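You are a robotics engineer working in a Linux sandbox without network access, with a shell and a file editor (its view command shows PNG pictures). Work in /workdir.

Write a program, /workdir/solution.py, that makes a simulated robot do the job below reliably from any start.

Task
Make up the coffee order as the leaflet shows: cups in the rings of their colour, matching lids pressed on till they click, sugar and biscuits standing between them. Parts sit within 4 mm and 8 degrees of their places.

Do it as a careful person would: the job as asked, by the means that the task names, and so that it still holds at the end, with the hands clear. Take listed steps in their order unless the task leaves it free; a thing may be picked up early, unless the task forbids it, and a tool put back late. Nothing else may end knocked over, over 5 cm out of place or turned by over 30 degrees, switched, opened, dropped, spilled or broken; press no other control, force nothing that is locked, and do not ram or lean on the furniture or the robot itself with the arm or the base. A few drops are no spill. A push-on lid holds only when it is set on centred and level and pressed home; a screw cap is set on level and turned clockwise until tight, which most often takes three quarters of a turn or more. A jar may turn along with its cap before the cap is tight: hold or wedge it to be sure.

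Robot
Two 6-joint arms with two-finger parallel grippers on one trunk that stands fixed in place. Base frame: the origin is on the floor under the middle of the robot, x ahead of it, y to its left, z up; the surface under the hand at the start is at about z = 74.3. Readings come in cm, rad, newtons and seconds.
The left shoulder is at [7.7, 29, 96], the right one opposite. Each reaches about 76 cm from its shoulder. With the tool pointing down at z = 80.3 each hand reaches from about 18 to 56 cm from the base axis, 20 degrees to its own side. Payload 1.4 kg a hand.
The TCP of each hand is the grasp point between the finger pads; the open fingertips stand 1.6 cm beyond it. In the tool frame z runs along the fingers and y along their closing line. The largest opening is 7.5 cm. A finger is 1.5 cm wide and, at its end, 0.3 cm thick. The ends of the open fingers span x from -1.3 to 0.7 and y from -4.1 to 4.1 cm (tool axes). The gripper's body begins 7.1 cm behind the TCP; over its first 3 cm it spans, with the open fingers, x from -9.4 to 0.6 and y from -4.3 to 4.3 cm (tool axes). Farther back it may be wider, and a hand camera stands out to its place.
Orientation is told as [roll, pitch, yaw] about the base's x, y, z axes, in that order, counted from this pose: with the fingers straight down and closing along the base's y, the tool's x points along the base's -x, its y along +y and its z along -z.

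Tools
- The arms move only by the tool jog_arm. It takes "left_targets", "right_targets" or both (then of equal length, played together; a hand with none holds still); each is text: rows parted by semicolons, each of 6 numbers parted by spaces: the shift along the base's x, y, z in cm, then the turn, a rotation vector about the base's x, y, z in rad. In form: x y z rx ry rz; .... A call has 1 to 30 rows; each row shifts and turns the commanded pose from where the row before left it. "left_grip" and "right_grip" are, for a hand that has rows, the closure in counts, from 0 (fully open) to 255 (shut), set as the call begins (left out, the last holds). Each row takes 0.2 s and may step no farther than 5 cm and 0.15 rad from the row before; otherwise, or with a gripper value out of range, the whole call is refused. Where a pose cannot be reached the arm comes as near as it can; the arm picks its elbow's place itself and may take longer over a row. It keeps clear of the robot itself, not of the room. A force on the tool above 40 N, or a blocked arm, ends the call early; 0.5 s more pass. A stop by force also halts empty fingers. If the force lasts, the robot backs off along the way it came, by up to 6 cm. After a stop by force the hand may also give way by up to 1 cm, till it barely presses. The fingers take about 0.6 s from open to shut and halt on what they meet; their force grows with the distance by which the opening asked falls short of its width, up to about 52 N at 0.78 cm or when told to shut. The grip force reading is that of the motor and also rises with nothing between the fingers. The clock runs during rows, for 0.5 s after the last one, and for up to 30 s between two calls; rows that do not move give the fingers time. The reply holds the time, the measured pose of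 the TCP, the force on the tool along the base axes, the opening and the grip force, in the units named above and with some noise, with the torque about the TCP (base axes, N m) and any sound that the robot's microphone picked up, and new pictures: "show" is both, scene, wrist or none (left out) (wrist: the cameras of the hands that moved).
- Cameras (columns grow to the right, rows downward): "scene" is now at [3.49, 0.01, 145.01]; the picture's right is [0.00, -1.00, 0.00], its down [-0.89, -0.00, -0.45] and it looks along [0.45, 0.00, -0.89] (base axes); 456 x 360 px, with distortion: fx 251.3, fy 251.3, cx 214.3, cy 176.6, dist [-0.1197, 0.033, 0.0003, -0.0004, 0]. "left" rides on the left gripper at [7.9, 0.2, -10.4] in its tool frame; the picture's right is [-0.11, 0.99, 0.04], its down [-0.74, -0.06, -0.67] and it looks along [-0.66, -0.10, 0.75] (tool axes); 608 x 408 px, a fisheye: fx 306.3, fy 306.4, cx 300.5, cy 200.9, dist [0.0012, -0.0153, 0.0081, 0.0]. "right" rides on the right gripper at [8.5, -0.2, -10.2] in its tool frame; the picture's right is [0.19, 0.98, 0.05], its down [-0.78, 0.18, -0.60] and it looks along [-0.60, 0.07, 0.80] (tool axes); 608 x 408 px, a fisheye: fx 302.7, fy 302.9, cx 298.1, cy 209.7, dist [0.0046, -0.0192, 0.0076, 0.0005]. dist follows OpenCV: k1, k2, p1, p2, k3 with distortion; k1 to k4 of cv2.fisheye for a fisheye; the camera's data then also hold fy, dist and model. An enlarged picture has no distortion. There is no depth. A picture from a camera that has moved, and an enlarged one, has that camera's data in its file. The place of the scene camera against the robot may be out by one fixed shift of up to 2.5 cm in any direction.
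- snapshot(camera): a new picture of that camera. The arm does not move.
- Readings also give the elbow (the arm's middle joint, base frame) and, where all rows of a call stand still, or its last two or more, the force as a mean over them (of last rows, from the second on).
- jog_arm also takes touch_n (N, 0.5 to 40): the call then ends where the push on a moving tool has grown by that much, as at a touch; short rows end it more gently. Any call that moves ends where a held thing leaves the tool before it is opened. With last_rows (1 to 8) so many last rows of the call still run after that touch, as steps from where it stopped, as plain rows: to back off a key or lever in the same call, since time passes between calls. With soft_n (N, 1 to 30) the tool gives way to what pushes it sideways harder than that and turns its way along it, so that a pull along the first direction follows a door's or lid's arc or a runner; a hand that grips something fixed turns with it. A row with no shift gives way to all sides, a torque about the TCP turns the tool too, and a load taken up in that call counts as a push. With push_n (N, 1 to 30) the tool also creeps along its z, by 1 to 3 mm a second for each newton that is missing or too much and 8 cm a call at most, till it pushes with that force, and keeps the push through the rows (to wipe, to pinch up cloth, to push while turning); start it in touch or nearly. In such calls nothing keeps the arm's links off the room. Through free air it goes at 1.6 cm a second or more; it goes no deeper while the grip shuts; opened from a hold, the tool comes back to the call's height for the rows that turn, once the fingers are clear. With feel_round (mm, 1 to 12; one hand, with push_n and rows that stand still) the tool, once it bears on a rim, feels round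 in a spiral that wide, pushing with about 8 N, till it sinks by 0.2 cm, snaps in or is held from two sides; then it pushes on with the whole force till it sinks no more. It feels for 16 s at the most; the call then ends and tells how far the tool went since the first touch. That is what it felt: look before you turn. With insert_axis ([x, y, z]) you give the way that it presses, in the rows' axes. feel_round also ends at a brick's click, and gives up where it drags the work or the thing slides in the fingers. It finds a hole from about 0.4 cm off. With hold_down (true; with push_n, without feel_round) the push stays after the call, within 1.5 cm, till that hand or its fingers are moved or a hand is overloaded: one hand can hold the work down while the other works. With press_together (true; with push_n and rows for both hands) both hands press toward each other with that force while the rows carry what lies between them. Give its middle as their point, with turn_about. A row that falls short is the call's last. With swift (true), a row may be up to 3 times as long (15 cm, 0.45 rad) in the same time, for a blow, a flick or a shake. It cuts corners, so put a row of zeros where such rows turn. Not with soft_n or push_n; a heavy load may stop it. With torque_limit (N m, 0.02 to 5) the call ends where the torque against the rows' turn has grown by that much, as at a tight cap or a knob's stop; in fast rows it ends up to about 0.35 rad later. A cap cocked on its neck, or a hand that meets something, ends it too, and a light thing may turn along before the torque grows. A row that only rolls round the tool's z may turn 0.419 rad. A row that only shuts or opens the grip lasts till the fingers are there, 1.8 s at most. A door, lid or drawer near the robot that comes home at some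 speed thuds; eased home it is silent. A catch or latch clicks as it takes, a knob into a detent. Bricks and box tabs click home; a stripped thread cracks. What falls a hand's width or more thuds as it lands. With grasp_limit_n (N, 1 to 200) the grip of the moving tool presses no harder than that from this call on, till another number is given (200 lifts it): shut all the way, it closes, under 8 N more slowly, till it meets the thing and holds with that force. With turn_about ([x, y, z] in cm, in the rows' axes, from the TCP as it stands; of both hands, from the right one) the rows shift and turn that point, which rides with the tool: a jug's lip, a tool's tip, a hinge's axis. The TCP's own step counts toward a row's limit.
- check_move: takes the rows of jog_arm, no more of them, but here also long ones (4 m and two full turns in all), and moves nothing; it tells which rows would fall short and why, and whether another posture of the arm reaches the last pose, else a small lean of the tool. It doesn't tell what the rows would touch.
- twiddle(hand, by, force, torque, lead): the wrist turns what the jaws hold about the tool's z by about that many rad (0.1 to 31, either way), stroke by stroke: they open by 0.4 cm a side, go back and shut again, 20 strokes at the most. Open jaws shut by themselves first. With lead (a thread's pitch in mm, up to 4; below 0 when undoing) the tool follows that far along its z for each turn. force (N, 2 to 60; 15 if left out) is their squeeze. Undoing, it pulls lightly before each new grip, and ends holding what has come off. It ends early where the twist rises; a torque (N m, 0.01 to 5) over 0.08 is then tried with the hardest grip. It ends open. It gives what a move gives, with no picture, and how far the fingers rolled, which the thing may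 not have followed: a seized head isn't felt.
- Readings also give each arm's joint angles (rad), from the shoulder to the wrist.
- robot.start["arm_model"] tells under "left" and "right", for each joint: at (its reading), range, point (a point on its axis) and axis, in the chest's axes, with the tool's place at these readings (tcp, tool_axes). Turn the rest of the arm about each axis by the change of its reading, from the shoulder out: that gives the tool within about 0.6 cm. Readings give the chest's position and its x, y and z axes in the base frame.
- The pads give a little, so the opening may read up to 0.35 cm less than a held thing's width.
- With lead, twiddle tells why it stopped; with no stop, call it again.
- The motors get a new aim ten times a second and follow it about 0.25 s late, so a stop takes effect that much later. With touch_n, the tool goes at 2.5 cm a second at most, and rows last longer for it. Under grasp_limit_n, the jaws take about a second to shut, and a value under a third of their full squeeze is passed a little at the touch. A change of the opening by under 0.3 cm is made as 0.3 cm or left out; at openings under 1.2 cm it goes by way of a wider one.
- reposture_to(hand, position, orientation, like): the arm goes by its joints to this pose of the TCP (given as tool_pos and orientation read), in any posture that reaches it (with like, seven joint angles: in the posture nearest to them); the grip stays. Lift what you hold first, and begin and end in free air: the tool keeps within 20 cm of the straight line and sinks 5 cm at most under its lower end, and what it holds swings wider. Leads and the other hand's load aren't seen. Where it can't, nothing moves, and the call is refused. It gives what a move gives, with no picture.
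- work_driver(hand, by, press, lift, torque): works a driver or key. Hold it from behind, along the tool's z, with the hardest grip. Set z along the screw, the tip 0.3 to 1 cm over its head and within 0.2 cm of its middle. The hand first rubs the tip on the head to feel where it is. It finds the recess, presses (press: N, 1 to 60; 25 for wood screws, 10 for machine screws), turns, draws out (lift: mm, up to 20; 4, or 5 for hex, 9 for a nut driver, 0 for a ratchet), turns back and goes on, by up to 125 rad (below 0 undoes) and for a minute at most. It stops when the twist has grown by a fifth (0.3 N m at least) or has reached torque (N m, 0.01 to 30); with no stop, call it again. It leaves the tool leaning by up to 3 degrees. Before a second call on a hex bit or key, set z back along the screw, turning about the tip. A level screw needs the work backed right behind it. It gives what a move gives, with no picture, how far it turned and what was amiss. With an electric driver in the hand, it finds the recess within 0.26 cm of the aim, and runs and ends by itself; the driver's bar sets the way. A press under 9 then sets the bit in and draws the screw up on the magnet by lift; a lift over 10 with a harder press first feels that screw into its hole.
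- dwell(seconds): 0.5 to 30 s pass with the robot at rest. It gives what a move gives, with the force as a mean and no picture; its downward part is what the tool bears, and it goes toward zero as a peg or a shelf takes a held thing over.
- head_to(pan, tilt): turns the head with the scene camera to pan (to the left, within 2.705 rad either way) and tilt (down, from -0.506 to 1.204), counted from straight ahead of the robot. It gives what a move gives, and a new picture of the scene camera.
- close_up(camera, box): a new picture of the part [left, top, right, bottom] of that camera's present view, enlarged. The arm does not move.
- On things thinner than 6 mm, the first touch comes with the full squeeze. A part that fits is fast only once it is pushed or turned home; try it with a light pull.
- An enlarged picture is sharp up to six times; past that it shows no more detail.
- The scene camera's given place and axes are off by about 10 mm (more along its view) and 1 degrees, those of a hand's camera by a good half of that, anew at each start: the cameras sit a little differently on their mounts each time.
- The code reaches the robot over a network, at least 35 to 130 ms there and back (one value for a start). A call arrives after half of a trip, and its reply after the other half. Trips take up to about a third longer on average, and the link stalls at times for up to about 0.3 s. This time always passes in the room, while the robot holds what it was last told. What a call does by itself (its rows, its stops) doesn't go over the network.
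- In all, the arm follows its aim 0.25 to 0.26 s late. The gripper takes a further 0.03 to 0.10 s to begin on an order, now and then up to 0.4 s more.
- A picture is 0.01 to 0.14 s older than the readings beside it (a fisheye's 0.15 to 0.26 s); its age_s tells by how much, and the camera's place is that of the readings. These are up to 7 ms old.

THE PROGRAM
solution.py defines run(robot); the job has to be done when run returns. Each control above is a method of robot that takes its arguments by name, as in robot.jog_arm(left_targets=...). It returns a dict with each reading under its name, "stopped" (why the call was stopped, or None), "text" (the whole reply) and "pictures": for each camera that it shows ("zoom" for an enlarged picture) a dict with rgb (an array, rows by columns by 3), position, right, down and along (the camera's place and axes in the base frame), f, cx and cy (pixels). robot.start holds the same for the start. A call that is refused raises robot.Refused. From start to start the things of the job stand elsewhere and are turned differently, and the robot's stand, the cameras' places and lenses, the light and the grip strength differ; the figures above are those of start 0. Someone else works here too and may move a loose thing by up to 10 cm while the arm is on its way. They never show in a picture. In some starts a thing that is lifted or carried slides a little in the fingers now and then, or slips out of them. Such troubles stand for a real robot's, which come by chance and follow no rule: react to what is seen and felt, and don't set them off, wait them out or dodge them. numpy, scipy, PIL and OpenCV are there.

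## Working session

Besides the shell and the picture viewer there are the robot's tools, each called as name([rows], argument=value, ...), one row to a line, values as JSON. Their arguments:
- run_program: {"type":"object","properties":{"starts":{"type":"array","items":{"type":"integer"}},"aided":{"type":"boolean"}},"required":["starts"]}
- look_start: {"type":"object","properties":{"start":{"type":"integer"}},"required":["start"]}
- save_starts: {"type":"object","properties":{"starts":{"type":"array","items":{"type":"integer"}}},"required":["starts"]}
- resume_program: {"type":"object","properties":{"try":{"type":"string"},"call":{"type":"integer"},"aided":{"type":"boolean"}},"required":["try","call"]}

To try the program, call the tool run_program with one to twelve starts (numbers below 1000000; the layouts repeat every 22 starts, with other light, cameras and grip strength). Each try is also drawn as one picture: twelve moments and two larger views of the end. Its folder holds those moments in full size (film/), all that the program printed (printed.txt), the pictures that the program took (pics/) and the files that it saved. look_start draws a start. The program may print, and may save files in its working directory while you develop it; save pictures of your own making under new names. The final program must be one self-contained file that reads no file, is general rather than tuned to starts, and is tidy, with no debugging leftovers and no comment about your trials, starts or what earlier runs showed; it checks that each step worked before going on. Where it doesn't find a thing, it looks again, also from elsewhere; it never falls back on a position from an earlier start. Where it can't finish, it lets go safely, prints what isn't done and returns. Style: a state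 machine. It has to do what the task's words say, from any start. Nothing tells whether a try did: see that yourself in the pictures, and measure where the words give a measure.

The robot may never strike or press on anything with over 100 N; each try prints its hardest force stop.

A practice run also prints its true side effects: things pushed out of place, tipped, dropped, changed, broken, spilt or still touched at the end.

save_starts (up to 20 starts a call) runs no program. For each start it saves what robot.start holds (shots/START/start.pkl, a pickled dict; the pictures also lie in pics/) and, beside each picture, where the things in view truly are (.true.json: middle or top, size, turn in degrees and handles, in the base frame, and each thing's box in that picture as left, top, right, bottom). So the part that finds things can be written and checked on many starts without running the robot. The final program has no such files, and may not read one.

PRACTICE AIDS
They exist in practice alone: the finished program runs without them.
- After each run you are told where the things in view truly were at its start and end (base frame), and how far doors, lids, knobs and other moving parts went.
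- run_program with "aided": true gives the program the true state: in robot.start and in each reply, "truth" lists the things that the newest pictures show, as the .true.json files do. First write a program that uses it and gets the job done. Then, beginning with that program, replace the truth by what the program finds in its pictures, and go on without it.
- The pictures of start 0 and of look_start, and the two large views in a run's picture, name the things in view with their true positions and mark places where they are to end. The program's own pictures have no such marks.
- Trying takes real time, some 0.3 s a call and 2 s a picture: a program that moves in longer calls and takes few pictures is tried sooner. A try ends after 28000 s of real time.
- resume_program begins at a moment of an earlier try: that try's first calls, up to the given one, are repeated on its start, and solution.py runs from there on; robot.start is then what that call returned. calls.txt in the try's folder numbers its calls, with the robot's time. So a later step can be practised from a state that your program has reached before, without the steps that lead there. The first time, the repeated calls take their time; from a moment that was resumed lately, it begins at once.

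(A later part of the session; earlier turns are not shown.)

```bash
cd /workdir && cat parts/6_job.py
```

```text
# ---------------------------------------------------------------- the job

TABLE_GUESS = 74.0
# Where a hand looks at the carrier from: its offset from it, on its own side, lean and swerve.
LOOKOUTS = [((-14, 12, 23), 10, 0), ((-8, 30, 17), 20, 17), ((6, 30, 17), 25, 0),
            ((2, 16, 15), 25, 17), ((-8, 7, 14), 25, -17), ((-12, -4, 15), 25, 0),
            ((-6, 5, 21), 5, 17)]
# Where a hand searches the table from: its place on its own side, its heading and its lean.
SEARCH_POSTS = [(26, 34, 24, 0.5, 0), (32, 26, 24, 0.0, 0), (26, 26, 18, 0.0, -24),
                (28, 16, 24, -0.5, 0)]
# Where a hand watches a seat from while the other fills it: its offset, on its own side.
WATCH_POSTS = np.array([(-5.5, 19, 26), (-13, 15, 26), (3, 19.5, 26)])
# Where a part that caught on the rim of its seat is aimed next, in the tool's heading.
PECKS = 0.2 * np.array([(0, 0, 0), (0, 0, 0), (1, 0, 0), (-1, 0, 0), (0, 1, 0), (0, -1, 0)])
AIM_HEIGHTS = np.array([5.6, 3.4, 2.1, 1.5, 0.9, 0.3])
MOST_OFF, MOST_TILT = 0.4, 8 * DEG
MOST_LAG = 0.065
MOST_ATTEMPTS = 12
LID_FORCE = 31


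class State(Enum):
    CALIBRATE = auto()
    SURVEY = auto()
    SEARCH = auto()
    COMB = auto()
    CHOOSE = auto()
    APPROACH = auto()
    GRASP = auto()
    CARRY = auto()
    MEASURE = auto()
    AIM = auto()
    THREAD = auto()
    INSERT = auto()
    RELEASE = auto()
    CHECK = auto()
    HAND_OVER = auto()
    PUT_BACK = auto()
    BACK_OFF = auto()
    TRACE = auto()
    REVIEW = auto()
    FINISH = auto()
    DONE = auto()


HOLDING = (State.CARRY, State.MEASURE, State.AIM, State.THREAD, State.INSERT, State.HAND_OVER)
AT_WORK = (State.APPROACH, State.GRASP, *HOLDING, State.RELEASE, State.CHECK)
SEARCHING = (State.SEARCH, State.COMB, State.TRACE)


class Job:
    """The state machine: each state has a method of its name, which gives the next state."""

    def __init__(self, robot):
        self.link = Link(robot)
        self.head = Head(self.link)
        self.arms = [Arm(self.link, name) for name in ("left", "right")]
        self.scene = None
        self.plan = None
        self.offer = None           # the plan of a hand that holds the part out to the other
        self.gripped = None         # the part as the fingers took it, in the tool's axes
        self.held = None            # the same as it was last seen
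        self.watcher_offset = None  # from the frame of the watching hand to that of the other
        self.attempts = Counter()   # by the name of the part
        self.visits = Counter()     # of each state since the plan was made

    def run(self):
        state = State.CALIBRATE
        while state is not State.DONE:
            self.visits[state] += 1
            try:
                state = getattr(self, state.name.lower())()
            except Slipped:
                state = State.BACK_OFF
            except (self.link.robot.Refused, ValueError, cv2.error) as trouble:
                print(f"{state.name} could not go on: {trouble}")
                state = self.after_trouble(state)
        seats = self.scene.seats if self.scene else seats_of_the_order()
        undone = [seat.name for seat in seats if not seat.part]
        print("Not done: " + ", ".join(undone) if undone else "The order is made up.")

    def after_trouble(self, state):
        """The state that follows a refused call or a picture that can't be measured."""
        if state in HOLDING and (self.plan.seat or self.plan.hands_over):
            return State.PUT_BACK
        if state in AT_WORK:
            return State.BACK_OFF
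        if state in SEARCHING:
            return State.SURVEY
        return State.DONE if state is State.FINISH else State.FINISH

    # helpers

    def planner(self):
        return Planner(self.arms, self.scene.carrier, self.scene.things())

    def screens(self):
        others = [thing for thing in self.scene.things() if thing is not self.plan.part]
        return self.hands() + others

    def hands(self):
        return [part for arm in self.arms for part in arm.parts()]

    def park(self):
        self.watcher_offset = None
        for arm in self.arms:
            arm.park()

    def sight_carrier(self, arm, calibration):
        """Look at the carrier from each lookout; tells from how many it was found."""
        count = 0
        for offset, lean, swerve in LOOKOUTS:
            middle = calibration.carrier.position
            place = middle + np.multiply(offset, (1, arm.side, 1))
            arm.face(place, bearing(middle - place) + arm.side * swerve * DEG, lean)
            if arm.fingertips_match < 0.85:
                arm.find_fingertips()
            view = arm.look()
            found = find_carrier(view, calibration.carrier, 7, np.array([-5, 0, 5]) * DEG,
                                 arm.parts())
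            if found.match > 0.55:
                calibration.add(arm, view, found)
                calibration.solve()
                count += 1
        arm.park()
        return count

    def look_round(self, place):
        """Enlarged pictures of the place from the head, and from two sides with the nearer hand."""
        arm, box = self.arms[int(place[1] < 0)], place + lattice((-6, 6), (-6, 6), (-3, 5))
        views = [self.head.look(box)]
        for swerve in (-0.8, 0.8):
            arm.face(place, bearing(place - arm.shoulder) + swerve, 10, point=(-3, 0, 17))
            views.append(arm.look(box))
        arm.park()
        return views

    def follow(self, part, changes, lost_at):
        """Look for a fallen part where the table has changed, first near where it was lost."""
        changes = sorted(changes, key=lambda c: (5 + norm(c[1][:2] - lost_at)) / min(c[0], 8))
        leads = [(place, [change]) for area, place, change in changes if area > 1]
        for place, views in leads[:3] + [(np.r_[lost_at, self.scene.table + 3], [])]:
            near = self.look_round(place)
            found = locate(views + near, part, place, self.scene.things())
            likely = part.kind != "stick" or yellowness(near, found) > 0.22
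            if likely and self.scene.add_stray(found):
                break

    def open_seats(self):
        """The seats of the leaflet's first step that is neither done nor given up."""
        seats = [seat for seat in self.scene.seats
                 if seat.is_ready() and self.attempts[seat.name] < MOST_ATTEMPTS]
        return [seat for seat in seats if seat.kind == seats[0].kind]

    def see_held(self):
        """The part as it hangs in the fingers; it may have slid along their faces. A stick's
        sides fit at any height, so its foot is also sought lower down."""
        views, screens, tool = self.look_at(self.hanging()), self.screens(), self.plan.arm.pose()
        part, handling = self.gripped.moved(tool), HANDLING[self.held.kind]
        yaw = part.kind == "biscuit"
        doubt, faces = doubts(0.3, 0.2, handling.sway, yaw), tool[:3, [2, 0, 1]]
        found = best_match(fit(views, each, doubt, screens) for each in (part, part.from_near()))
        slid = [seek(views, part, handling.slide, doubts(0.3, 0.3, 4, yaw), screens, faces,
                     depths=(-0.15, 0, 0.15), angles=[angle * DEG]) for angle in range(-24, 25, 4)]
        better = [each for each in slid if norm(each.position - part.position) < handling.slide
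                  and each.match > found.match + 0.08 and each.seen > found.seen]
        found = max(better, key=worth, default=found)
        found = best_match([found, fit(views, self.hanging(), doubt, screens, window=0.12)])
        sags = np.arange(0, 1.7, 0.4) if part.kind == "stick" else ()
        lower = [found.moved(frame(position=-sag * found.pose[:3, 2])) for sag in sags]
        return best_match([found] + [fit(views, each, doubt, screens) for each in lower])

    def shut(self, width):
        """Shut the fingers on the part, but no further than to the width."""
        arm, kind = self.plan.arm, self.held.kind
        arm.grip(width, grasp_limit_n=HANDLING[kind].squeeze)
        arm.least_width = 0.1 if kind == "stick" else 0.6 * self.plan.grip.width

    def grip_feels_right(self):
        width, felt = self.plan.grip.width, self.plan.arm.width()
        return (0.1 if self.plan.part.kind == "stick" else width - 0.45) < felt < width + 0.45

    def if_held(self, found, state):
        """Take over how the part was found in the fingers; gives the state if it's well held.
        For a stick that isn't seen the fingers feel, by shutting all the way."""
        if found.match > (FAIR_MATCH if self.grip_feels_right() else GOOD_MATCH):
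            self.held = found.moved(inv(self.plan.arm.pose()))
        elif self.held.kind == "stick":
            self.shut(0)
        elif not self.grip_feels_right() and self.plan.seat:
            return State.PUT_BACK
        return state

    def see_loose(self, part):
        """The part under the open hand. Its height at rest is known better than it is seen."""
        arm, screens = self.plan.arm, self.screens()
        if not part.stands() and part.kind not in SLIM:
            view = arm.look_at(part, 2.0)
            return seek(view, part, 2.0, doubts(0.7, 0.7, 2, 2), screens, view.pose[:3, :3])
        part = part.moved(frame(position=(self.plan.part.position - part.position) * UP))
        yaw = 10 * (part.kind == "biscuit" or not part.stands())
        return seek(arm.look_at(part, 1.5), part, 1.5, doubts(1, 0.06, 0, yaw), screens)

    def watcher(self):
        return next(arm for arm in self.arms if arm is not self.plan.arm)

    def look_at(self, part):
        """Enlarged pictures of the part from the hand at work and, if it watches, the other."""
        views = [self.plan.arm.look_at(part, 2.0)]
        if self.watcher_offset is not None:
            views.append(self.watcher().look_at(part, 2.5))
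            views[1].pose = self.watcher_offset @ views[1].pose
        return views

    def hanging(self):
        return self.held.moved(self.plan.arm.pose())

    def watch_post(self):
        """The post from which the other hand sees most of the seat's mouth, across the view of
        the hand at work."""
        plan, watcher = self.plan, self.watcher()
        mouth = put(plan.goal, revolved([(1, self.rim()), (1, self.rim() + 1.5)], 12))
        ahead = unit((plan.goal[:3, 3] - put(plan.release, HAND_CAMERA)) * (1, 1, 0))

        def merit(post):
            eye = put(post, HAND_CAMERA)
            hidden = sum(part.hides(eye, mouth).mean()
                         for part in self.scene.seated(self.scene.carrier))
            across = norm(np.cross(ahead, unit((plan.goal[:3, 3] - eye) * (1, 1, 0))))
            return min(across, 0.8) - 2 * hidden

        place = (*plan.goal[:2, 3], self.scene.table)
        return max((watcher.stance(place + offset, bearing(-offset), 30)
                    for offset in WATCH_POSTS * (1, watcher.side, 1)), key=merit)

    def look_by_seat(self, part, carrier):
        """Pictures of the part that are set right by the carrier's marks next to it, with the
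        things that hide it in them."""
        views, screens = self.look_at(part), self.hands() + self.scene.seated(carrier)
        for view in views:
            seen = fit(view, carrier, doubts(0.3, 0), screens + [part], window=0.5)
            view.pose = shifted(view.pose, carrier.position - seen.position)
        return views, screens + [carrier]

    def see_by_seat(self, part, carrier, doubt):
        views, screens = self.look_by_seat(part, carrier)
        return fit(views, part, doubt, screens, window=0.5)

    def see_at_hole(self, carrier):
        """The held stick as seen, the level way from its foot to its hole, and its print."""
        views, screens = self.look_by_seat(self.hanging(), carrier)
        stick = fit(views, self.hanging(), doubts(0.15, 0, 2), screens, window=0.5)
        foot = fit(views, replace(stick, name="foot of a stick"), doubts(0.15, 0.05, 5), screens)
        way = self.plan.goal[:3, 3] - foot.world(max(0.2, -self.over_rim()) * UP)
        return stick, way * (1, 1, 0), [print_of(view, stick, screens) for view in views]

    def see_seat(self, carrier):
        """Find the goal anew from the carrier in the hand's picture; gives the carrier as seen."""
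        if self.plan.seat:
            arm = self.plan.arm
            view = arm.look()
            screens = arm.parts() + [self.hanging()] + self.scene.seated(carrier)
            known = self.scene.carrier
            level = replace(known, pose=frame(known.pose[:3, :3], carrier.position))
            found = fit(view, level, doubts(0.4, 0.3, 0.5, 0.7), screens, window=0.7)
            carrier = found if found.match > FAIR_MATCH else carrier
            self.plan.goal = self.plan.seat.pose(carrier)
        return carrier

    def tool_goal(self, height):
        """The tool's pose that holds the part as it is to stand, at this height over its goal."""
        goal = self.plan.goal
        twist = yaw_of(inv(goal) @ self.plan.release @ self.held.pose)
        if self.held.kind == "biscuit":
            twist -= wrapped(twist, np.pi)
        return shifted(goal @ upright((0, 0, 0), twist), height * UP) @ inv(self.held.pose)

    def peck(self, state):
        """How far beside its seat the part is aimed, after so many visits of the state."""
        return turn(bearing(self.plan.release[:3, 2]) * UP) @ PECKS[self.visits[state] % len(PECKS)]

    def foot(self):
        return put(self.plan.arm.pose(), self.held.position)

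    def rim(self):
        """The height of the seat's rim over the goal."""
        return HANDLING[self.held.kind].depth * self.held.scale if self.plan.seat else 0.0

    def over_rim(self):
        return self.foot()[2] - self.plan.goal[2, 3] - self.rim()

    def lift(self):
        """Take the held part straight up to the height of travel."""
        arm = self.plan.arm
        for _ in range(3):
            goal = self.planner().raised(arm.pose(), norm(self.held.position))
            if goal[2, 3] > arm.pose()[2, 3] + 0.5:
                arm.edge_to(goal)

    def balk(self):
        """The hand doesn't get to the part in this stance; another is to be tried."""
        self.plan.arm.balks.append(self.plan.grasp)
        return State.BACK_OFF

    def withdraw(self):
        arm = self.plan.arm
        arm.edge_by(max(0, self.scene.table + 14 - arm.pose()[2, 3]) * UP)

    # the states

    def calibrate(self):
        """Learn the errors of the arms and the cameras from many looks at the carrier."""
        self.park()
        self.head.turn_to(0.0, 1.05 - 0.05 * self.visits[State.CALIBRATE])
        guess = Thing("carrier", upright((42, 0, TABLE_GUESS)))
        found = find_carrier(self.head.lens, guess, 24, np.arange(0, 360, 6) * DEG)
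        view = self.head.look(found.position + CARRIER_BOX)
        found = fit(view, found, doubts(2, 2, 4, 4))
        if found.match > FAIR_MATCH:
            eye = view.pose[:3, 3]
            scale = (eye[2] - TABLE_GUESS) / (eye[2] - found.position[2])
            pose = upright(eye + scale * (found.position - eye), yaw_of(found.pose))
            calibration = Calibration(Thing("carrier", pose, scale))
            calibration.add(self.head, view, found)
            sightings = min([self.sight_carrier(arm, calibration) for arm in self.arms])
            if sightings >= 4 and calibration.solve() < 4 * self.visits[State.CALIBRATE]:
                self.scene = Scene(calibration.carrier)
                self.scene.find_leaflet(self.head.look())
                return State.SURVEY
        for owner in [self.head] + self.arms:
            owner.errors = np.zeros_like(owner.errors)
        return State.CALIBRATE if self.visits[State.CALIBRATE] < 3 else State.FINISH

    def survey(self):
        """With the arms out of the way, find the carrier and all that stands round it."""
        scene = self.scene
        self.park()
        scene.look_over(self.head)
        scene.loose = list(scene.strays)
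        scene.take_stock(scene.overviews, nearest=18, farthest=63)
        scene.outset = scene.outset or (scene.overviews, list(scene.loose))
        return State.CHOOSE

    def search(self):
        """A part of this step hasn't been found: look for it from the hands."""
        for arm in self.arms:
            views = []
            for x, y, height, heading, lean in SEARCH_POSTS:
                arm.face((x, y * arm.side, self.scene.table + height), heading * arm.side, lean)
                views.append(arm.look())
            arm.park()
            self.scene.take_stock(views, nearest=12, farthest=70)
        return State.CHOOSE

    def comb(self):
        """A part is still missing: look wherever the table has changed since the outset."""
        scene = self.scene
        before, loose = scene.outset
        known = loose + scene.loose + scene.seated(scene.carrier)
        for name in dict.fromkeys(seat.name for seat in self.open_seats()):
            if scene.missing(name):
                self.follow(Thing(name, np.eye(4), scene.carrier.scale),
                            scene.changes(before, known), scene.carrier.position[:2])
        return State.CHOOSE

    def choose(self):
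        """Pick the next move of this step: that of a fallen part first, then the hardest."""
        scene, seats = self.scene, self.open_seats()
        if not seats:
            return State.REVIEW
        names = dict.fromkeys(seat.name for seat in seats)
        plans = [self.planner().first_move(parts, named(seats, name)) for name in names
                 if (parts := named(scene.strays, name) or named(scene.loose, name))]
        plans = [plan for plan in plans if plan.merit > 0]
        if plans:
            self.plan = min(plans, key=lambda plan: (plan.part not in scene.strays, plan.merit))
            self.held = None
            self.attempts[self.plan.part.name] += 1
            self.visits.clear()
            return State.APPROACH
        for state in (State.SEARCH, State.COMB):
            if not self.visits[state]:
                return state
        self.attempts.update(dict.fromkeys(names, MOST_ATTEMPTS // 2))
        self.visits.clear()
        return State.SURVEY

    def approach(self):
        """Come down over the part with open fingers, steering by pictures of it."""
        plan, arm, up = self.plan, self.plan.arm, self.plan.way_up()
        part = plan.part.from_near()
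        to_top = (part.corners() @ up).max() - (put(plan.grasp, FINGER_ENDS) @ up).min()
        near = shifted(plan.grasp, (to_top + 3.5) * up)
        over = self.planner().raised(shifted(near, 3 * up), 4.6)
        if not (arm.move(over, width=plan.grip.opening) and arm.move(near, pace=2)):
            return self.balk()
        for height in (2.0, 1.0, 0.4):
            found = self.see_loose(part)
            if found.match < FAIR_MATCH:
                self.scene.mistaken.append(plan.part)
                return State.BACK_OFF
            part, plan.grasp = found, found.pose @ inv(part.pose) @ plan.grasp
            if not arm.edge_to(shifted(plan.grasp, (to_top + height) * plan.way_up())):
                return self.balk()
        if norm(np.cross(gap(plan.grasp, arm.pose())[:3], plan.way_up())) > 0.6:
            return self.balk()
        self.held = replace(plan.part, pose=inv(plan.grasp) @ part.pose)
        return State.GRASP

    def grasp(self):
        """Go down round the part, shut the fingers on it and lift it."""
        plan, arm, kind, up = self.plan, self.plan.arm, self.held.kind, self.plan.way_up()
        depth = gap(arm.pose(), plan.grasp)[:3] @ up
        if arm.lower(depth, stride=1.0, give=0.5 if kind == "lid" else 0.9, up=up) > 0.4:
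            return self.balk()
        self.held = self.held.moved(inv(arm.pose()) @ plan.grasp)
        self.held.pose[1, 3] = 0
        if kind == "stick":
            self.held.name = "held stick"
        self.gripped = self.held
        self.shut(plan.grip.width / 2 if kind == "stick" else 0)
        if not self.grip_feels_right():
            return State.BACK_OFF
        self.link.snaps = 0
        if self.offer:
            giver, self.offer = self.offer.arm, None
            giver.step_back()
        if plan.under_plate():
            arm.edge_by(1.2 * UP, pace=0.4)
            arm.edge_by((plan.under_plate() + 0.5, 0, 0))
        arm.edge_by(2.4 * UP, pace=0.4)
        self.lift()
        return self.if_held(self.see_held(), State.CARRY)

    def carry(self):
        """Take the part over everything else to above its goal."""
        plan, arm = self.plan, self.plan.arm
        self.lift()
        over = self.planner().raised(plan.release, norm(self.held.position))
        arm.edge_to(over, pace=2.5)
        if norm(gap(over, arm.pose())[:3]) > 2.5:
            if self.visits[State.CARRY] < 3:
                return State.CARRY
            if plan.seat or plan.hands_over:
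                return State.PUT_BACK
        return State.MEASURE

    def measure(self):
        """See how the part hangs over its goal; the other hand helps to see a slim one."""
        scene, plan, watcher = self.scene, self.plan, self.watcher()
        self.watcher_offset = None
        if plan.seat and self.held.kind in SLIM:
            watcher.move(self.watch_post(), rest=3)
            seen = scene.see_carrier(watcher, doubts(1, 1, 1, 3), self.hands() + [self.hanging()])
            if norm(seen.corners() - scene.carrier.corners(), axis=1).max() > 2:
                scene.move_carrier(seen)
            if seen.match > FAIR_MATCH:
                self.watcher_offset = self.see_seat(scene.carrier).pose @ inv(seen.pose)
        return self.if_held(self.see_held(), State.HAND_OVER if plan.hands_over else State.AIM)

    def aim(self):
        """Come down to just over the rim of the seat, steering by pictures of the carrier."""
        plan, arm, carrier = self.plan, self.plan.arm, self.scene.carrier
        aside, threads = self.peck(State.INSERT), plan.seat and self.held.kind == "stick"
        heights = AIM_HEIGHTS[:-2] if threads else AIM_HEIGHTS
        for height in heights[heights < max(self.over_rim() - 0.4, 2.2)]:
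            tool = shifted(self.tool_goal(self.rim() + height), aside)
            if height > 2.0:
                arm.edge_to(tool)
            else:
                arm.edge_by(put(tool, self.held.position) - self.foot())
            carrier = self.see_seat(carrier)
            if height == AIM_HEIGHTS[-3] and self.watcher_offset is not None:
                found = self.see_by_seat(self.hanging(), carrier, doubts(0.15, 0.1, 1))
                if found.match > FAIR_MATCH:
                    self.held = found.moved(inv(arm.pose()))
                elif self.visits[State.AIM] < 3:
                    self.lift()
                    return State.MEASURE
        if threads:
            return State.THREAD
        plan.goal = shifted(plan.goal, aside)
        miss = norm((self.foot() - plan.goal[:3, 3])[:2])
        if miss < HANDLING[self.held.kind].aim + 0.02 * self.visits[State.AIM] or not plan.seat:
            return State.INSERT
        arm.edge_by(2.5 * UP)
        return State.AIM if self.visits[State.AIM] < 12 else State.PUT_BACK

    def thread(self):
        """Steer a stick into its hole in small steps. A catch on the rim isn't felt and would
        kink the stick, so it is drawn back as soon as it strays or its print stays behind."""
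        carrier, leeway = self.see_seat(self.scene.carrier), 0.01 * self.visits[State.THREAD]
        aside, free_print = 0.25 * self.peck(State.THREAD), None
        for _ in range(20):
            stick, way, seen_print = self.see_at_hole(carrier)
            height, lag = self.over_rim(), print_lag(free_print or seen_print, seen_print)
            room = HANDLING["stick"].aim + leeway + 0.4 * abs(height)
            if stick.match < FAIR_MATCH or norm(way + aside) > room or abs(lag) > MOST_LAG + leeway:
                break
            if height < -1:
                return State.INSERT
            if height > 0.25:
                free_print = seen_print
            self.plan.arm.steer(self.foot(), way + aside, down=0.22)
        self.lift()
        return State.MEASURE if self.visits[State.THREAD] < 25 else State.PUT_BACK

    def insert(self):
        """Lower the part into its seat; a lid is pressed till it snaps."""
        plan, arm, kind = self.plan, self.plan.arm, self.held.kind
        if self.over_rim() > -0.1:
            arm.edge_by(put(plan.goal, (self.rim() - 0.2) * UP) - self.foot())
        depth = self.foot()[2] - plan.goal[2, 3] - (0.15 if kind == "stick" else 0.0)
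        left = arm.lower(depth, stride=0.5, give=1.0)
        if kind == "biscuit" and left > 0.5:
            arm.wiggle(0.9)
            left = arm.lower(self.foot()[2] - plan.goal[2, 3], stride=0.5, give=0.6)
        home = left < 0.5 or not plan.seat
        if plan.seat and kind == "lid":
            if left < self.rim() + 0.3 and not self.link.snaps:
                arm.press(LID_FORCE)
            home = self.link.snaps > 0
        if home:
            return State.RELEASE
        arm.relax()
        self.lift()
        most = 2 if kind == "lid" else len(PECKS)
        return State.MEASURE if self.visits[State.INSERT] < most else State.PUT_BACK

    def release(self):
        """Let go and draw the hand up."""
        plan, arm = self.plan, self.plan.arm
        if self.held.kind == "lid" or not plan.seat:
            arm.relax()
        easy_to_find = plan.part.kind not in SLIM and plan.goal[2, 3] < self.scene.table + 0.2
        plan.goal = arm.pose() @ self.held.pose
        arm.grip(plan.grip.opening)
        self.scene.forget(plan.part)
        arm.edge_by(5 * UP)
        if plan.seat:
            return State.CHECK
        self.withdraw()
        return State.SURVEY if easy_to_find else State.TRACE

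    def check(self):
        """See whether the part sits in its seat; a lid shows that by its snap."""
        plan, scene, kind = self.plan, self.scene, self.held.kind
        part = replace(plan.part.from_near(), pose=plan.goal)
        screens = self.hands() + scene.seated(scene.carrier)
        carrier = fit(plan.arm.look(), scene.carrier, doubts(0.4, 0.3, 0.5, 0.7), screens + [part],
                      window=0.9)
        goal = plan.seat.pose(carrier)
        part.pose = goal @ upright((0, 0, 0), yaw_of(part.pose) - yaw_of(goal))
        if kind == "lid":
            found, sits = part, self.link.snaps > 0
        else:
            doubt = doubts(0.2, 0.15, HANDLING[kind].sway, kind == "biscuit")
            found = self.see_by_seat(part, carrier, doubt)
            sits = (found.match > (FAIR_MATCH if kind in SLIM else GOOD_MATCH)
                    and norm(found.middle() - part.middle()) < MOST_OFF
                    and tilt_of(found.pose) < MOST_TILT)
        self.withdraw()
        if not sits:
            return State.TRACE
        scene.forget(plan.part)
        plan.seat.part = found.moved(inv(carrier.pose))
        return State.SURVEY

    def hand_over(self):
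        """An upturned part is held out to the other hand, which takes it by its top."""
        part = replace(self.plan.part, pose=self.hanging().pose)
        planner = self.planner().with_swap(self.plan.part, part)
        planner.things += self.plan.arm.parts()
        plan = planner.move(part, planner.rests(part), [self.watcher()])
        if plan.merit <= 0:
            return State.PUT_BACK
        self.scene.forget(self.plan.part)
        self.offer, self.plan = self.plan, plan
        self.visits.clear()
        return State.APPROACH

    def put_back(self):
        """The part can't go on as it is held: take it to a free spot of the table."""
        self.watcher().park()
        self.plan.arm.balks.append(self.plan.release)
        self.plan = self.planner().way_out(self.plan)
        self.visits.clear()
        return State.CARRY

    def back_off(self):
        """The fingers hold nothing: open them, draw the hand up and see where the part is."""
        plan, arm = self.plan, self.plan.arm
        if self.offer:
            self.plan, self.offer = self.offer, None
            self.gripped = self.held = plan.part.moved(inv(self.plan.arm.pose()))
            arm.step_back()
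            return State.PUT_BACK
        arm.grip(max(plan.grip.opening, arm.width() + 0.7))
        self.withdraw()
        if plan.seat and self.visits[State.MEASURE]:
            return State.CHECK
        return State.TRACE if self.held or plan.part in self.scene.strays else State.SURVEY

    def trace(self):
        """Find where a part has got to that has left the fingers outside its seat."""
        scene, part, lost_at = self.scene, self.plan.part, self.plan.arm.pose()[:2, 3]
        self.park()
        scene.forget(part)
        before = scene.overviews
        scene.look_over(self.head)
        self.follow(part, scene.changes(before, [part]), lost_at)
        return State.SURVEY

    def review(self):
        """See whether the sticks and biscuits, which only stand in their seats, are still there."""
        scene = self.scene
        view = self.head.look(scene.carrier.position + CARRIER_BOX)
        for seat in scene.seats:
            if seat.part and seat.kind in SLIM and not scene.shows_seated([view], seat):
                place = seat.part.moved(scene.carrier.pose).middle()
                if not scene.shows_seated(self.look_round(place), seat):
                    seat.part = None
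        return State.SURVEY if self.open_seats() else State.FINISH

    def finish(self):
        """Take the hands clear."""
        self.park()
        return State.DONE


def run(robot):
    Job(robot).run()
```

View /workdir/runs/036_start532/film.png

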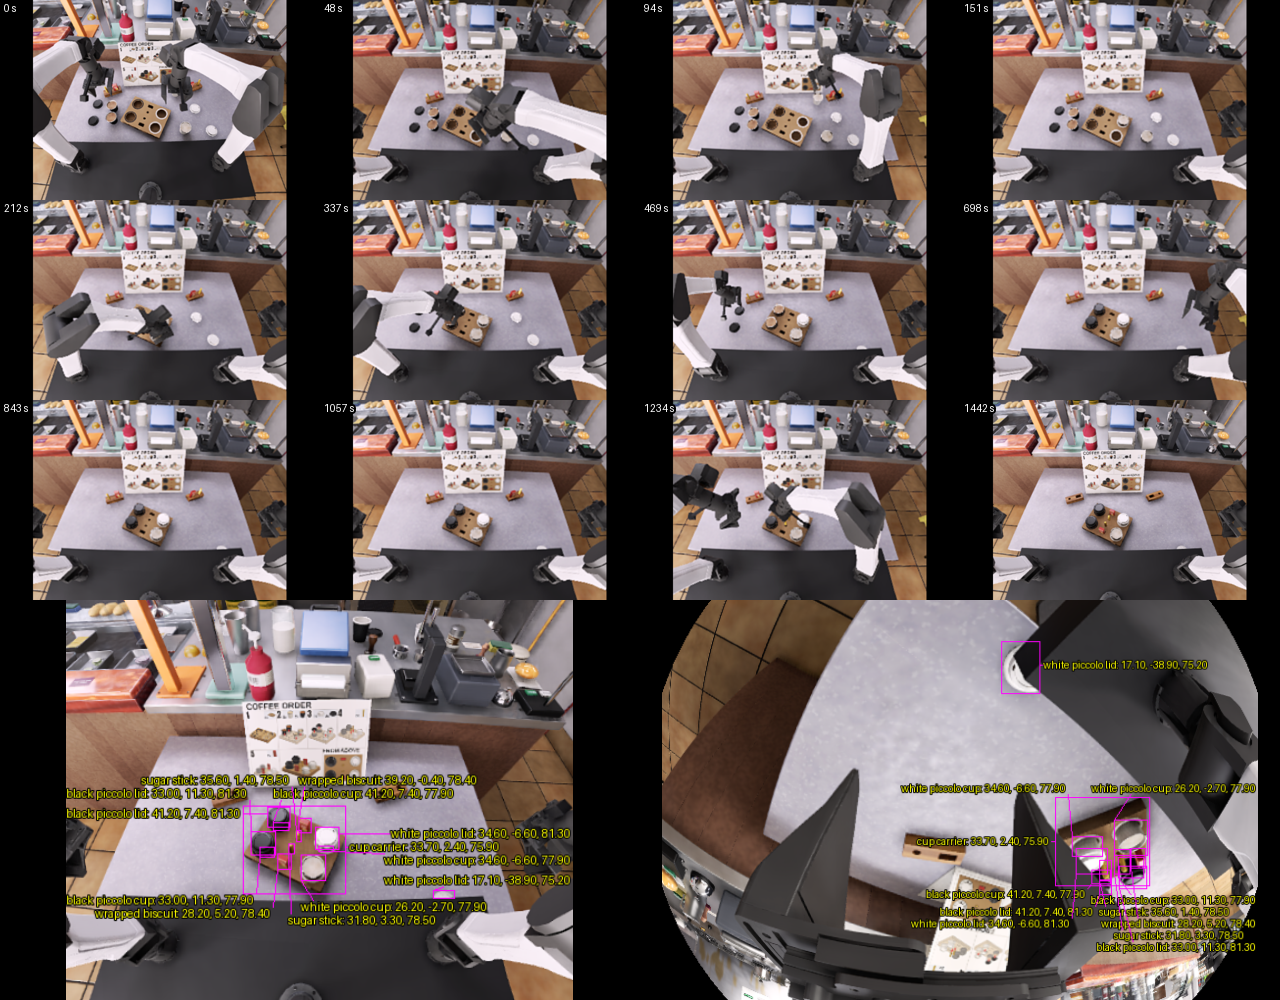

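```bash
cd /workdir && cat parts/4_plan.py parts/5_scene.py
```

```text
# ---------------------------------------------------------------- planning

@dataclass(frozen=True)
class Handling:
    """How a kind of part is taken and put in; lengths are at scale 1."""
    play: float     # how much wider than the part the fingers open
    squeeze: float  # N
    sway: float     # degrees by which the part may tilt in the grip
    slide: float    # how far it may slide in the grip and still be held
    aim: float      # how nearly it has to be over its seat before it is lowered
    depth: float    # how far it sinks into its seat


@dataclass(frozen=True)
class Hold:
    """Where the fingers can take a kind of part; lengths are at scale 1."""
    height: float            # of the fingertips over the part's foot
    width: float             # of the part between them
    bite: tuple              # the point of the tool through which the part's axis passes
    leans: range             # of the tool from that axis, in degrees
    turn: tuple = (0, 0, 0)  # of all this about the part's middle


WELL_DEPTH = CARRIER_TOP - CARRIER_FLOOR
HANDLING = {
    "cup": Handling(2.0, 12, 0.5, 2.4, 0.2, WELL_DEPTH),
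    "lid": Handling(0.95, 12, 0.5, 1.2, 0.1, 0.45),
    "stick": Handling(1.5, 1, 4, 3.0, 0.05, WELL_DEPTH),
    "biscuit": Handling(1.5, 8, 2, 3.0, 0.1, WELL_DEPTH),
}
DEEP, SHALLOW = (-0.1, 0, 0.4), (0, 0, 1.35)
CROSSWISE, UPTURNED = (0, 0, np.pi / 2), (np.pi, 0, 0)
FROM_THE_END, FROM_ALL_ROUND = range(-30, 55, 6), range(-138, 139, 6)
# A part that stands is taken by the first hold; the others are for one that has fallen.
HOLDS = {
    "cup": [Hold(4.1, 6.03, DEEP, FROM_ALL_ROUND), Hold(4.1, 5.0, DEEP, FROM_THE_END, UPTURNED)],
    "lid": [Hold(LID_SHOULDER + 0.25, 2 * DOME_RADIUS, (0.25, 0, FINGERTIP), FROM_THE_END),
            Hold(0.55, 2 * LID_RADIUS, (0, 0, 1.0), range(-60, 91, 6), UPTURNED)],
    "stick": [Hold(5.0, 2 * STICK_RADIUS, bite, FROM_ALL_ROUND) for bite in (DEEP, SHALLOW)],
    "biscuit": [Hold(4.1, 2 * BISCUIT_HALF[0], DEEP, FROM_ALL_ROUND, CROSSWISE),
                Hold(4.1, 2 * BISCUIT_HALF[0], SHALLOW, FROM_ALL_ROUND, CROSSWISE),
                Hold(1.5, 2 * BISCUIT_HALF[0], SHALLOW, FROM_ALL_ROUND, CROSSWISE),
                Hold(4.1, 2 * BISCUIT_HALF[1], SHALLOW, FROM_ALL_ROUND)],
}
LEANS = (20, 15, 25, 10, 30, 34, 38, 42, 46, 50, 54, 0, -6, -12, -18, -24, -29)
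TRAVEL_HEIGHT = 9.4
HOLE_MOUTH = revolved([(HOLE_RADIUS, WELL_DEPTH), (HOLE_RADIUS, WELL_DEPTH + 1.5)], 12)
HANDOVER = np.array([38.0, 0.0, 22.0])
HAND_POINTS = np.vstack([HAND_CAMERA + 1.2 * lattice((-1, 0, 1), (-1, 0, 1), (-1, 0, 1)),
                         lattice((1, 3, 5, 7), (-1, 1), (-11,)),
                         lattice((-9.4, -4.4, 0.6), (-6.5, -3, 0, 3, 6.5), (-6.5,))])
FINGER_ENDS = lattice(FINGER[0][1:3], (0,), (FINGERTIP,))


class Grip:
    """A hold on a part at one lean, with the tool's pose in the part's axes."""

    def __init__(self, part, hold, lean, merit):
        axes, middle = tool_axes(0, lean * DEG), part.scale * SHAPES[part.name].middle
        tips = np.r_[(axes @ hold.bite)[:2], (FINGER_ENDS @ axes[2]).min()]
        from_middle = hold.height * part.scale * UP - tips - middle
        self.tool = frame(turn(hold.turn), middle) @ frame(axes, from_middle)
        self.merit = merit
        self.width = hold.width * part.scale
        self.opening = min(OPENING, self.width + HANDLING[part.kind].play)
        sides = np.array([1, -1])
        self.points = np.vstack([
            *(lattice(np.linspace(back, front, 4), sides * (self.opening / 2 + thickness), (z,))
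              for z, back, front, thickness in FINGER), HAND_POINTS])

    def hand(self, tool):
        """Points of the open hand that need room; the fingertips need less of it below them."""
        return put(tool, self.points) + 0.4 * UP * (self.points[:, 2:] == FINGERTIP)


def grips_on(part):
    """The grips on the part as it is now, the best first."""
    if part.stands():
        choices, span = [(HOLDS[part.kind][0], lean) for lean in LEANS], 25
    else:
        choices, span = [(hold, lean) for hold in HOLDS[part.kind] for lean in hold.leans], 80
    grips = [Grip(part, hold, lean, 2 - abs(lean - LEANS[0]) / span) for hold, lean in choices]
    return sorted(grips, key=lambda grip: -grip.merit)


@dataclass(eq=False)
class Seat:
    """Where a part belongs, and the part once it is there; both in the carrier's axes."""
    name: str
    at: np.ndarray
    under: "Seat" = None
    part: Thing = None

    @property
    def kind(self):
        return self.name.split()[-1]

    def is_ready(self):
        return not self.part and (not self.under or self.under.part)

    def pose(self, carrier):
        """Where the part's foot has to go. A lid goes where its cup really stands."""
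        place = self.at * carrier.scale
        if self.under and self.under.part:
            place = np.r_[self.under.part.world(CUP_HEIGHT * UP)[:2], place[2]]
        return carrier.pose @ frame(position=place)


def seats_of_the_order():
    """All seats, in the order of the leaflet's steps."""
    sides, to_lid = (1, -1), (CUP_HEIGHT - HANDLING["lid"].depth) * UP
    cups = [Seat(f"{colour} cup", np.r_[np.multiply(RING_AT, (end, side)), CARRIER_FLOOR])
            for side in sides for end, colour in ((1, "white"), (-1, "black"))]
    lids = [Seat(cup.name.replace("cup", "lid"), cup.at + to_lid, cup) for cup in cups]
    return cups + lids + [Seat(name, np.array([0, side * y, CARRIER_FLOOR]))
                          for name, y in (("sugar stick", HOLE_AT), ("biscuit", SLOT_AT))
                          for side in sides]


@dataclass
class Plan:
    """An arm takes the part with the tool at grasp and leaves it at goal with the tool at release.

    A plan works if its merit is above 0. With no seat, the goal is a spot on the table, or one
    in the air where the other hand takes the part over.
    """
    merit: float = -np.inf
    arm: Arm = None
    part: Thing = None
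    grip: Grip = None
    grasp: np.ndarray = None
    goal: np.ndarray = None
    release: np.ndarray = None
    seat: Seat = None
    hands_over: bool = False

    def under_plate(self):
        """How far the part has to come ahead before it can be lifted past the robot's plate."""
        return max(0.0, PLATE_EDGE + 1 - self.part.corners()[:, 0].min())

    def way_up(self):
        """From where the fingers come to the part."""
        return UP if self.part.stands() and not self.under_plate() else -self.grasp[:3, 2]


def best_of(plans):
    return max(plans, key=lambda plan: plan.merit, default=Plan())


class Planner:
    """Chooses the arm, the grip and the stances of the hand among the things as they stand."""

    def __init__(self, arms, carrier, things):
        self.arms, self.carrier, self.things = arms, carrier, things
        self.table = carrier.position[2]

    def raised(self, tool, hang):
        """The tool's pose once what hangs so far below it is up at the height of travel."""
        height = self.table + TRAVEL_HEIGHT * self.carrier.scale + hang
        return shifted(tool, max(0.0, height - tool[2, 3]) * UP)

    def onward(self, part, stop, goals):
        """The best move of the part once it has been taken to the stop."""
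        there = replace(part, pose=stop)
        return self.with_swap(part, there).move(there, goals)

    def with_swap(self, old, new):
        return Planner(self.arms, self.carrier,
                       [new if thing is old else thing for thing in self.things])

    def stance(self, plan, pose, least):
        """The merit, if over the least, and the tool's pose of the best turn of the plan's grip
        about the part when that is at this pose."""
        arm, grip, foot = plan.arm, plan.grip, pose[:3, 3]
        across = bearing(foot - arm.shoulder) + 90 * DEG
        obstacles = [thing for thing in self.things if thing is not plan.part
                     and norm((thing.position - foot)[:2]) > 1 and thing.distance(foot) < 20]
        twists = ((0, np.pi) if plan.part.kind == "biscuit"
                  else bearing(pose[2]) + np.arange(0, 360, 12) * DEG)
        tools = [pose @ upright((0, 0, 0), twist) @ grip.tool for twist in twists]
        strains = [0.5 * abs(wrapped(bearing(tool[:, 1]) - across)) + 0.5 * abs(tool[2, 1])
                   for tool in tools]
        best = (-np.inf, None)
        for i in np.argsort(strains):
            tool, hand, bar = tools[i], grip.hand(tools[i]), max(least, best[0])
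            merit = min(2 - strains[i], arm.trust(tool), 3 * (hand[:, 2].min() - self.table - 0.3))
            for place in (self.raised(tool, norm(grip.tool[:3, 3])), tool):
                if merit > bar:
                    merit = min(merit, arm.slack(place) - 0.4)
            for thing in obstacles:
                if merit > bar and thing.top() > hand[:, 2].min() - 1.2:
                    merit = min(merit, 1.5 * (thing.distance(hand).min() - 0.3))
                if merit > bar and thing.kind == plan.part.kind == "stick":
                    hidden = thing.hides(put(tool, HAND_CAMERA), put(pose, HOLE_MOUTH))
                    merit = min(merit, 2 - 1.5 * hidden.mean())
            if merit > bar:
                best = (merit, tool)
        return min(plan.merit, best[0]), best[1]

    def deliver(self, plan, goals, least=-1.0):
        """The plan completed by the best of the goals, if that has more than the least merit."""
        best = Plan()
        for goal in goals:
            if plan.merit > max(least, best.merit):
                merit, release = self.stance(plan, goal, max(least, best.merit))
                best = best_of([best, replace(plan, merit=merit, goal=goal, release=release)])
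        return best

    def move(self, part, goals, arms=None):
        """The best way to take the part to one of the goals."""
        best = Plan(-1.0)
        for grip, arm in itertools.product(grips_on(part), arms or self.arms):
            if grip.merit > best.merit:
                plan = Plan(grip.merit, arm, part, grip)
                plan.merit, plan.grasp = self.stance(plan, part.pose, best.merit)
                best = best_of([best, self.deliver(plan, goals, best.merit)])
        return best

    def rests(self, part, axes=np.eye(3)):
        """Poses of the part with these axes, turned every way, on free spots of the table."""
        nearest = min(thing.position[0] for thing in self.things if thing.kind != "plate")
        spots = lattice(np.arange(np.clip(nearest, 30, 44), 50, 5), np.arange(-30, 31, 5),
                        (self.table,))
        for thing in self.things:
            if thing is not part:
                spots = spots[thing.distance(spots + UP) > 5.5]
        sample = part.centred(np.zeros(3), axes)
        count = 8 if not sample.stands() else 4 if part.kind == "biscuit" else 1
        return [upright(spot - sample.bottom() * UP, 45 * DEG * i) @ sample.pose
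                for spot in spots for i in range(count)]

    def way_out(self, plan):
        """The plan changed so that the part is stood on the table, or else left where it was."""
        plan = replace(plan, seat=None, hands_over=False)
        return best_of([replace(plan, merit=0, goal=plan.part.pose, release=plan.grasp),
                        self.deliver(replace(plan, merit=2), self.rests(plan.part))])

    def relay(self, part, stops, goals_from):
        """The best move to one of the stops from which the part can go on to a goal."""
        return self.move(part, [stop for stop in stops
                                if self.onward(part, stop, goals_from(stop)).merit > 0.5])

    def stand_up(self, part):
        """The first of the moves that stand a fallen part on the table."""
        plan, tilt = self.move(part, self.rests(part)), tilt_of(part.pose)
        if plan.merit > 0.2:
            return plan
        if part.kind == "lid" or tilt > 120 * DEG:
            poses = [frame(turn([arm.side * 90 * DEG, 0, 0]), HANDOVER + self.table * UP)
                     for arm in self.arms]
            offer = best_of(self.move(part, [pose], [arm]) for pose, arm in zip(poses, self.arms))
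            return best_of([plan, replace(offer, hands_over=True)])
        hinge = unit(np.cross(UP, part.pose[:3, 2]))
        lying = turn((RESTING_TILTS[part.kind][1] * DEG - tilt) * hinge) @ part.pose[:3, :3]
        return best_of([plan, self.relay(part, self.rests(part, lying), lambda stop: [
            upright((*stop[:2, 3], self.table), yaw * DEG) for yaw in (0, 90)])])

    def first_move(self, parts, seats):
        """The move of one of these like parts that also leaves a good move for the other."""
        if not parts[0].stands():
            return self.stand_up(parts[0])
        ranked, goals = [], [seat.pose(self.carrier) for seat in seats]
        for part, (seat, goal) in itertools.product(parts, zip(seats, goals)):
            plan = replace(self.move(part, [goal]), seat=seat)
            later = [self.with_swap(part, replace(part, pose=goal)).move(other, [place]).merit
                     for other, place in itertools.product(parts, goals)
                     if plan.merit > 0 and other is not part and place is not goal]
            merits = np.minimum([plan.merit, *later], 1.0)
            rank = merits.min() + 0.1 * (plan.merit + merits[1:].sum())
            ranked.append((plan.merit > 0, rank, plan))
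        plan = max(ranked, key=lambda entry: entry[:2])[2]
        if plan.merit > (0 if parts[0].kind in SLIM else 0.3):
            return plan
        relays = [self.relay(part, self.rests(part), lambda _: goals) for part in parts]
        return best_of([plan, *relays])


# ---------------------------------------------------------------- what is where

CARRIER_BOX = lattice((-15, 15), (-15, 15), (0, 8))
NEARBY = 0.3 * lattice(range(-2, 3), range(-2, 3), (0,))
YAWS = [turn(yaw * DEG * UP) for yaw in range(0, 180, 10)]
GOOD_MATCH, FAIR_MATCH = 0.7, 0.45
CADDY_CANDIDATES = 8


def named(items, name):
    return [item for item in items if item.name == name]


class Scene:
    """The carrier with its seats, and the loose things round it."""

    def __init__(self, carrier):
        self.carrier = carrier
        self.table = carrier.position[2]
        self.seats = seats_of_the_order()
        self.fixtures = [Thing("plate", np.eye(4))]
        self.loose = []
        self.strays = []     # loose parts that have fallen, and that a survey wouldn't find
        self.mistaken = []   # parts that weren't there when a hand came for them
        self.overviews = []
        self.outset = None   # the first overviews, and the loose things that were found in them

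    def seated(self, carrier):
        return [seat.part.moved(carrier.pose) for seat in self.seats if seat.part]

    def things(self):
        return [self.carrier] + self.seated(self.carrier) + self.loose + self.fixtures

    def missing(self, name):
        empty = sum(not seat.part for seat in named(self.seats, name))
        return (CADDY_CANDIDATES if name == "caddy" else empty) - len(named(self.loose, name))

    def forget(self, part):
        self.loose = [thing for thing in self.loose if thing is not part]
        self.strays = [thing for thing in self.strays if thing is not part]

    def find_leaflet(self, view):
        """Find the leaflet, so that no hand meets it and its drawings aren't taken for parts."""
        behind = upright(self.carrier.position + (22, 0, 0))
        found = best_match(seek(view, Thing("leaflet", behind, scale), 20, doubts(2, 0, 0, 4),
                                angles=np.arange(-18, 19, 3) * DEG)
                           for scale in np.arange(0.92, 1.1, 0.02))
        if found.match > GOOD_MATCH:
            self.fixtures.append(found)

    def see_carrier(self, camera, doubt, screens=()):
        """The carrier as the camera sees it; it is sought farther off if it has been moved."""
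        view = camera.look(self.carrier.position + CARRIER_BOX)
        near = seek(view, self.carrier, 1.5, doubt, [*screens, *self.seated(self.carrier)])
        if near.match > GOOD_MATCH:
            return near
        view = camera.look(self.carrier.position + 1.7 * CARRIER_BOX)
        far = seek(view, self.carrier, 12, doubt, [*screens, *self.seated(self.carrier)],
                   angles=np.arange(-48, 49, 4) * DEG)
        far = fit(view, far, doubt, [*screens, *self.seated(far)], window=0.9)
        return far if far.match > near.match + 0.1 else near

    def move_carrier(self, found):
        if found.match > FAIR_MATCH:
            pose = upright((*found.position[:2], self.table), yaw_of(found.pose))
            self.carrier = replace(self.carrier, pose=pose)

    def look_over(self, head):
        """Find the carrier, and take enlarged pictures of the two halves of the table."""
        self.move_carrier(self.see_carrier(head, doubts(1, 0, 0, 5)))
        heights = (self.table, self.table + 5)
        self.overviews = [head.look(lattice((18, 72), (-4 * side, 51 * side), heights))
                          for side in (1, -1)]

    def place_at(self, view, pixel):
        """Where the line of sight through the pixel first comes near the table or a thing."""
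        line = view.pose[:3, 3] + np.outer(np.arange(40, 130, 0.5), view.ray(pixel))
        room = [line[:, 2] - self.table - 1] + [thing.distance(line) for thing in self.things()]
        return line[np.argmax(np.min(room, axis=0) < 0.7)]

    def changes(self, before, known):
        """Where the overviews differ from those before, apart from the known things: the area
        and the place of each patch, with the picture of the difference."""
        for old, new in zip(before, self.overviews):
            change = new.minus(old)
            mask = (norm(change.rgb, axis=2) > 30).astype(np.uint8)
            for thing in known:
                pixels = new.project(thing.corners()).astype(np.int32)
                cv2.fillConvexPoly(mask, cv2.convexHull(pixels), 0)
            mask = cv2.morphologyEx(mask, cv2.MORPH_OPEN, np.ones((3, 3)))
            mask = cv2.morphologyEx(mask, cv2.MORPH_CLOSE, np.ones((9, 9)))
            for left, top, width, height, area in cv2.connectedComponentsWithStats(mask)[2][1:]:
                place = self.place_at(new, (left + width / 2, top + height / 2))
                yield area / new.pixels_per_cm(place) ** 2, place, change

    def add_stray(self, found):
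        """Take the fit for a fallen part if it is clear and of no known thing; tells if so."""
        apart = min(norm(thing.middle() - found.middle()) for thing in self.things())
        if found.match < (0.75 if found.kind == "stick" else 0.6) or apart < 1.2:
            return False
        self.strays.append(found)
        self.loose.append(found)
        return True

    def shows_seated(self, views, seat):
        """Whether one of the views shows the seat's part in its place."""
        part = seat.part.moved(self.carrier.pose)
        screens = [self.carrier] + [other.part.moved(self.carrier.pose) for other in self.seats
                                    if other.part and other is not seat]
        return any(fit(view, part, doubts(0.15, 0.1, 1), screens).match > 0.3 for view in views)

    def free_spots(self, nearest, farthest):
        spots = lattice(np.arange(nearest, farthest, 0.5), np.arange(-56, 56, 0.5), (self.table,))
        for thing in self.things():
            reach = norm(thing.corners() - thing.position, axis=1).max() + 2
            near = norm(spots - thing.position, axis=1) < reach
            near[near] = thing.distance(spots[near] + 0.3 * UP) < 1.5
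            spots = spots[~near]
        return spots

    def gather(self, views, name, spots, turns, least):
        """Add the clearest things of this name at the spots, as many as are missing."""
        sample, screens, found = Thing(name, np.eye(4), self.carrier.scale), self.things(), []
        for view in views if self.missing(name) else ():
            for score, thing in scan(view, sample, spots, turns, screens, self.missing(name) + 3):
                score *= 0.5 ** sum(other.name == name and norm(other.position - thing.position) < 2
                                    for other in self.mistaken)
                if score > least and (thing.kind not in ("cup", "lid")
                                      or looks_right(view, thing, screens)):
                    found.append((score, thing))
        for _, thing in sorted(found, key=lambda entry: -entry[0]):
            apart = 3 if thing.kind in SLIM else 5
            if self.missing(name) and all(norm(other.position - thing.position) > apart
                                          for other in self.loose if other.kind == thing.kind):
                self.loose.append(thing)

    def find_caddies(self, views):
        """Find the caddies and what stands in them. A strip of brown floor can look like a caddy,
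        so of all that do, those two are kept in which most parts stand."""
        self.gather(views, "caddy", self.free_spots(18, 76), YAWS, 0.15)
        caddies = named(self.loose, "caddy")
        pockets = np.vstack([(x, 0, CADDY_FLOOR) + NEARBY for x in (POCKET_AT, -POCKET_AT)])
        for name in ("biscuit", "sugar stick") if caddies else ():
            self.gather(views, name, np.vstack([caddy.world(pockets) for caddy in caddies]),
                        [caddy.pose[:3, :3] for caddy in caddies], 0.25)
        stock = Counter()
        for part in self.loose:
            round_it = [caddy for caddy in caddies if caddy.distance(part.position) < 0]
            if round_it and part.kind in SLIM and part not in self.strays:
                caddy = best_match(round_it)
                part.pose = frame(caddy.pose[:3, :3], part.position)
                stock[caddy] += 1
        for caddy in sorted(caddies, key=lambda each: -stock[each])[2:]:
            self.forget(caddy)

    def take_stock(self, views, nearest, farthest):
        """Find the caddies with their parts, and the cups and lids that stand so far ahead."""
        self.find_caddies(views)
        for name, least in (("black cup", 0.35), ("black lid", 0.45), ("white cup", 0.35),
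                            ("white lid", 0.45)):
            self.gather(views, name, self.free_spots(nearest, farthest), [np.eye(3)], least)
```

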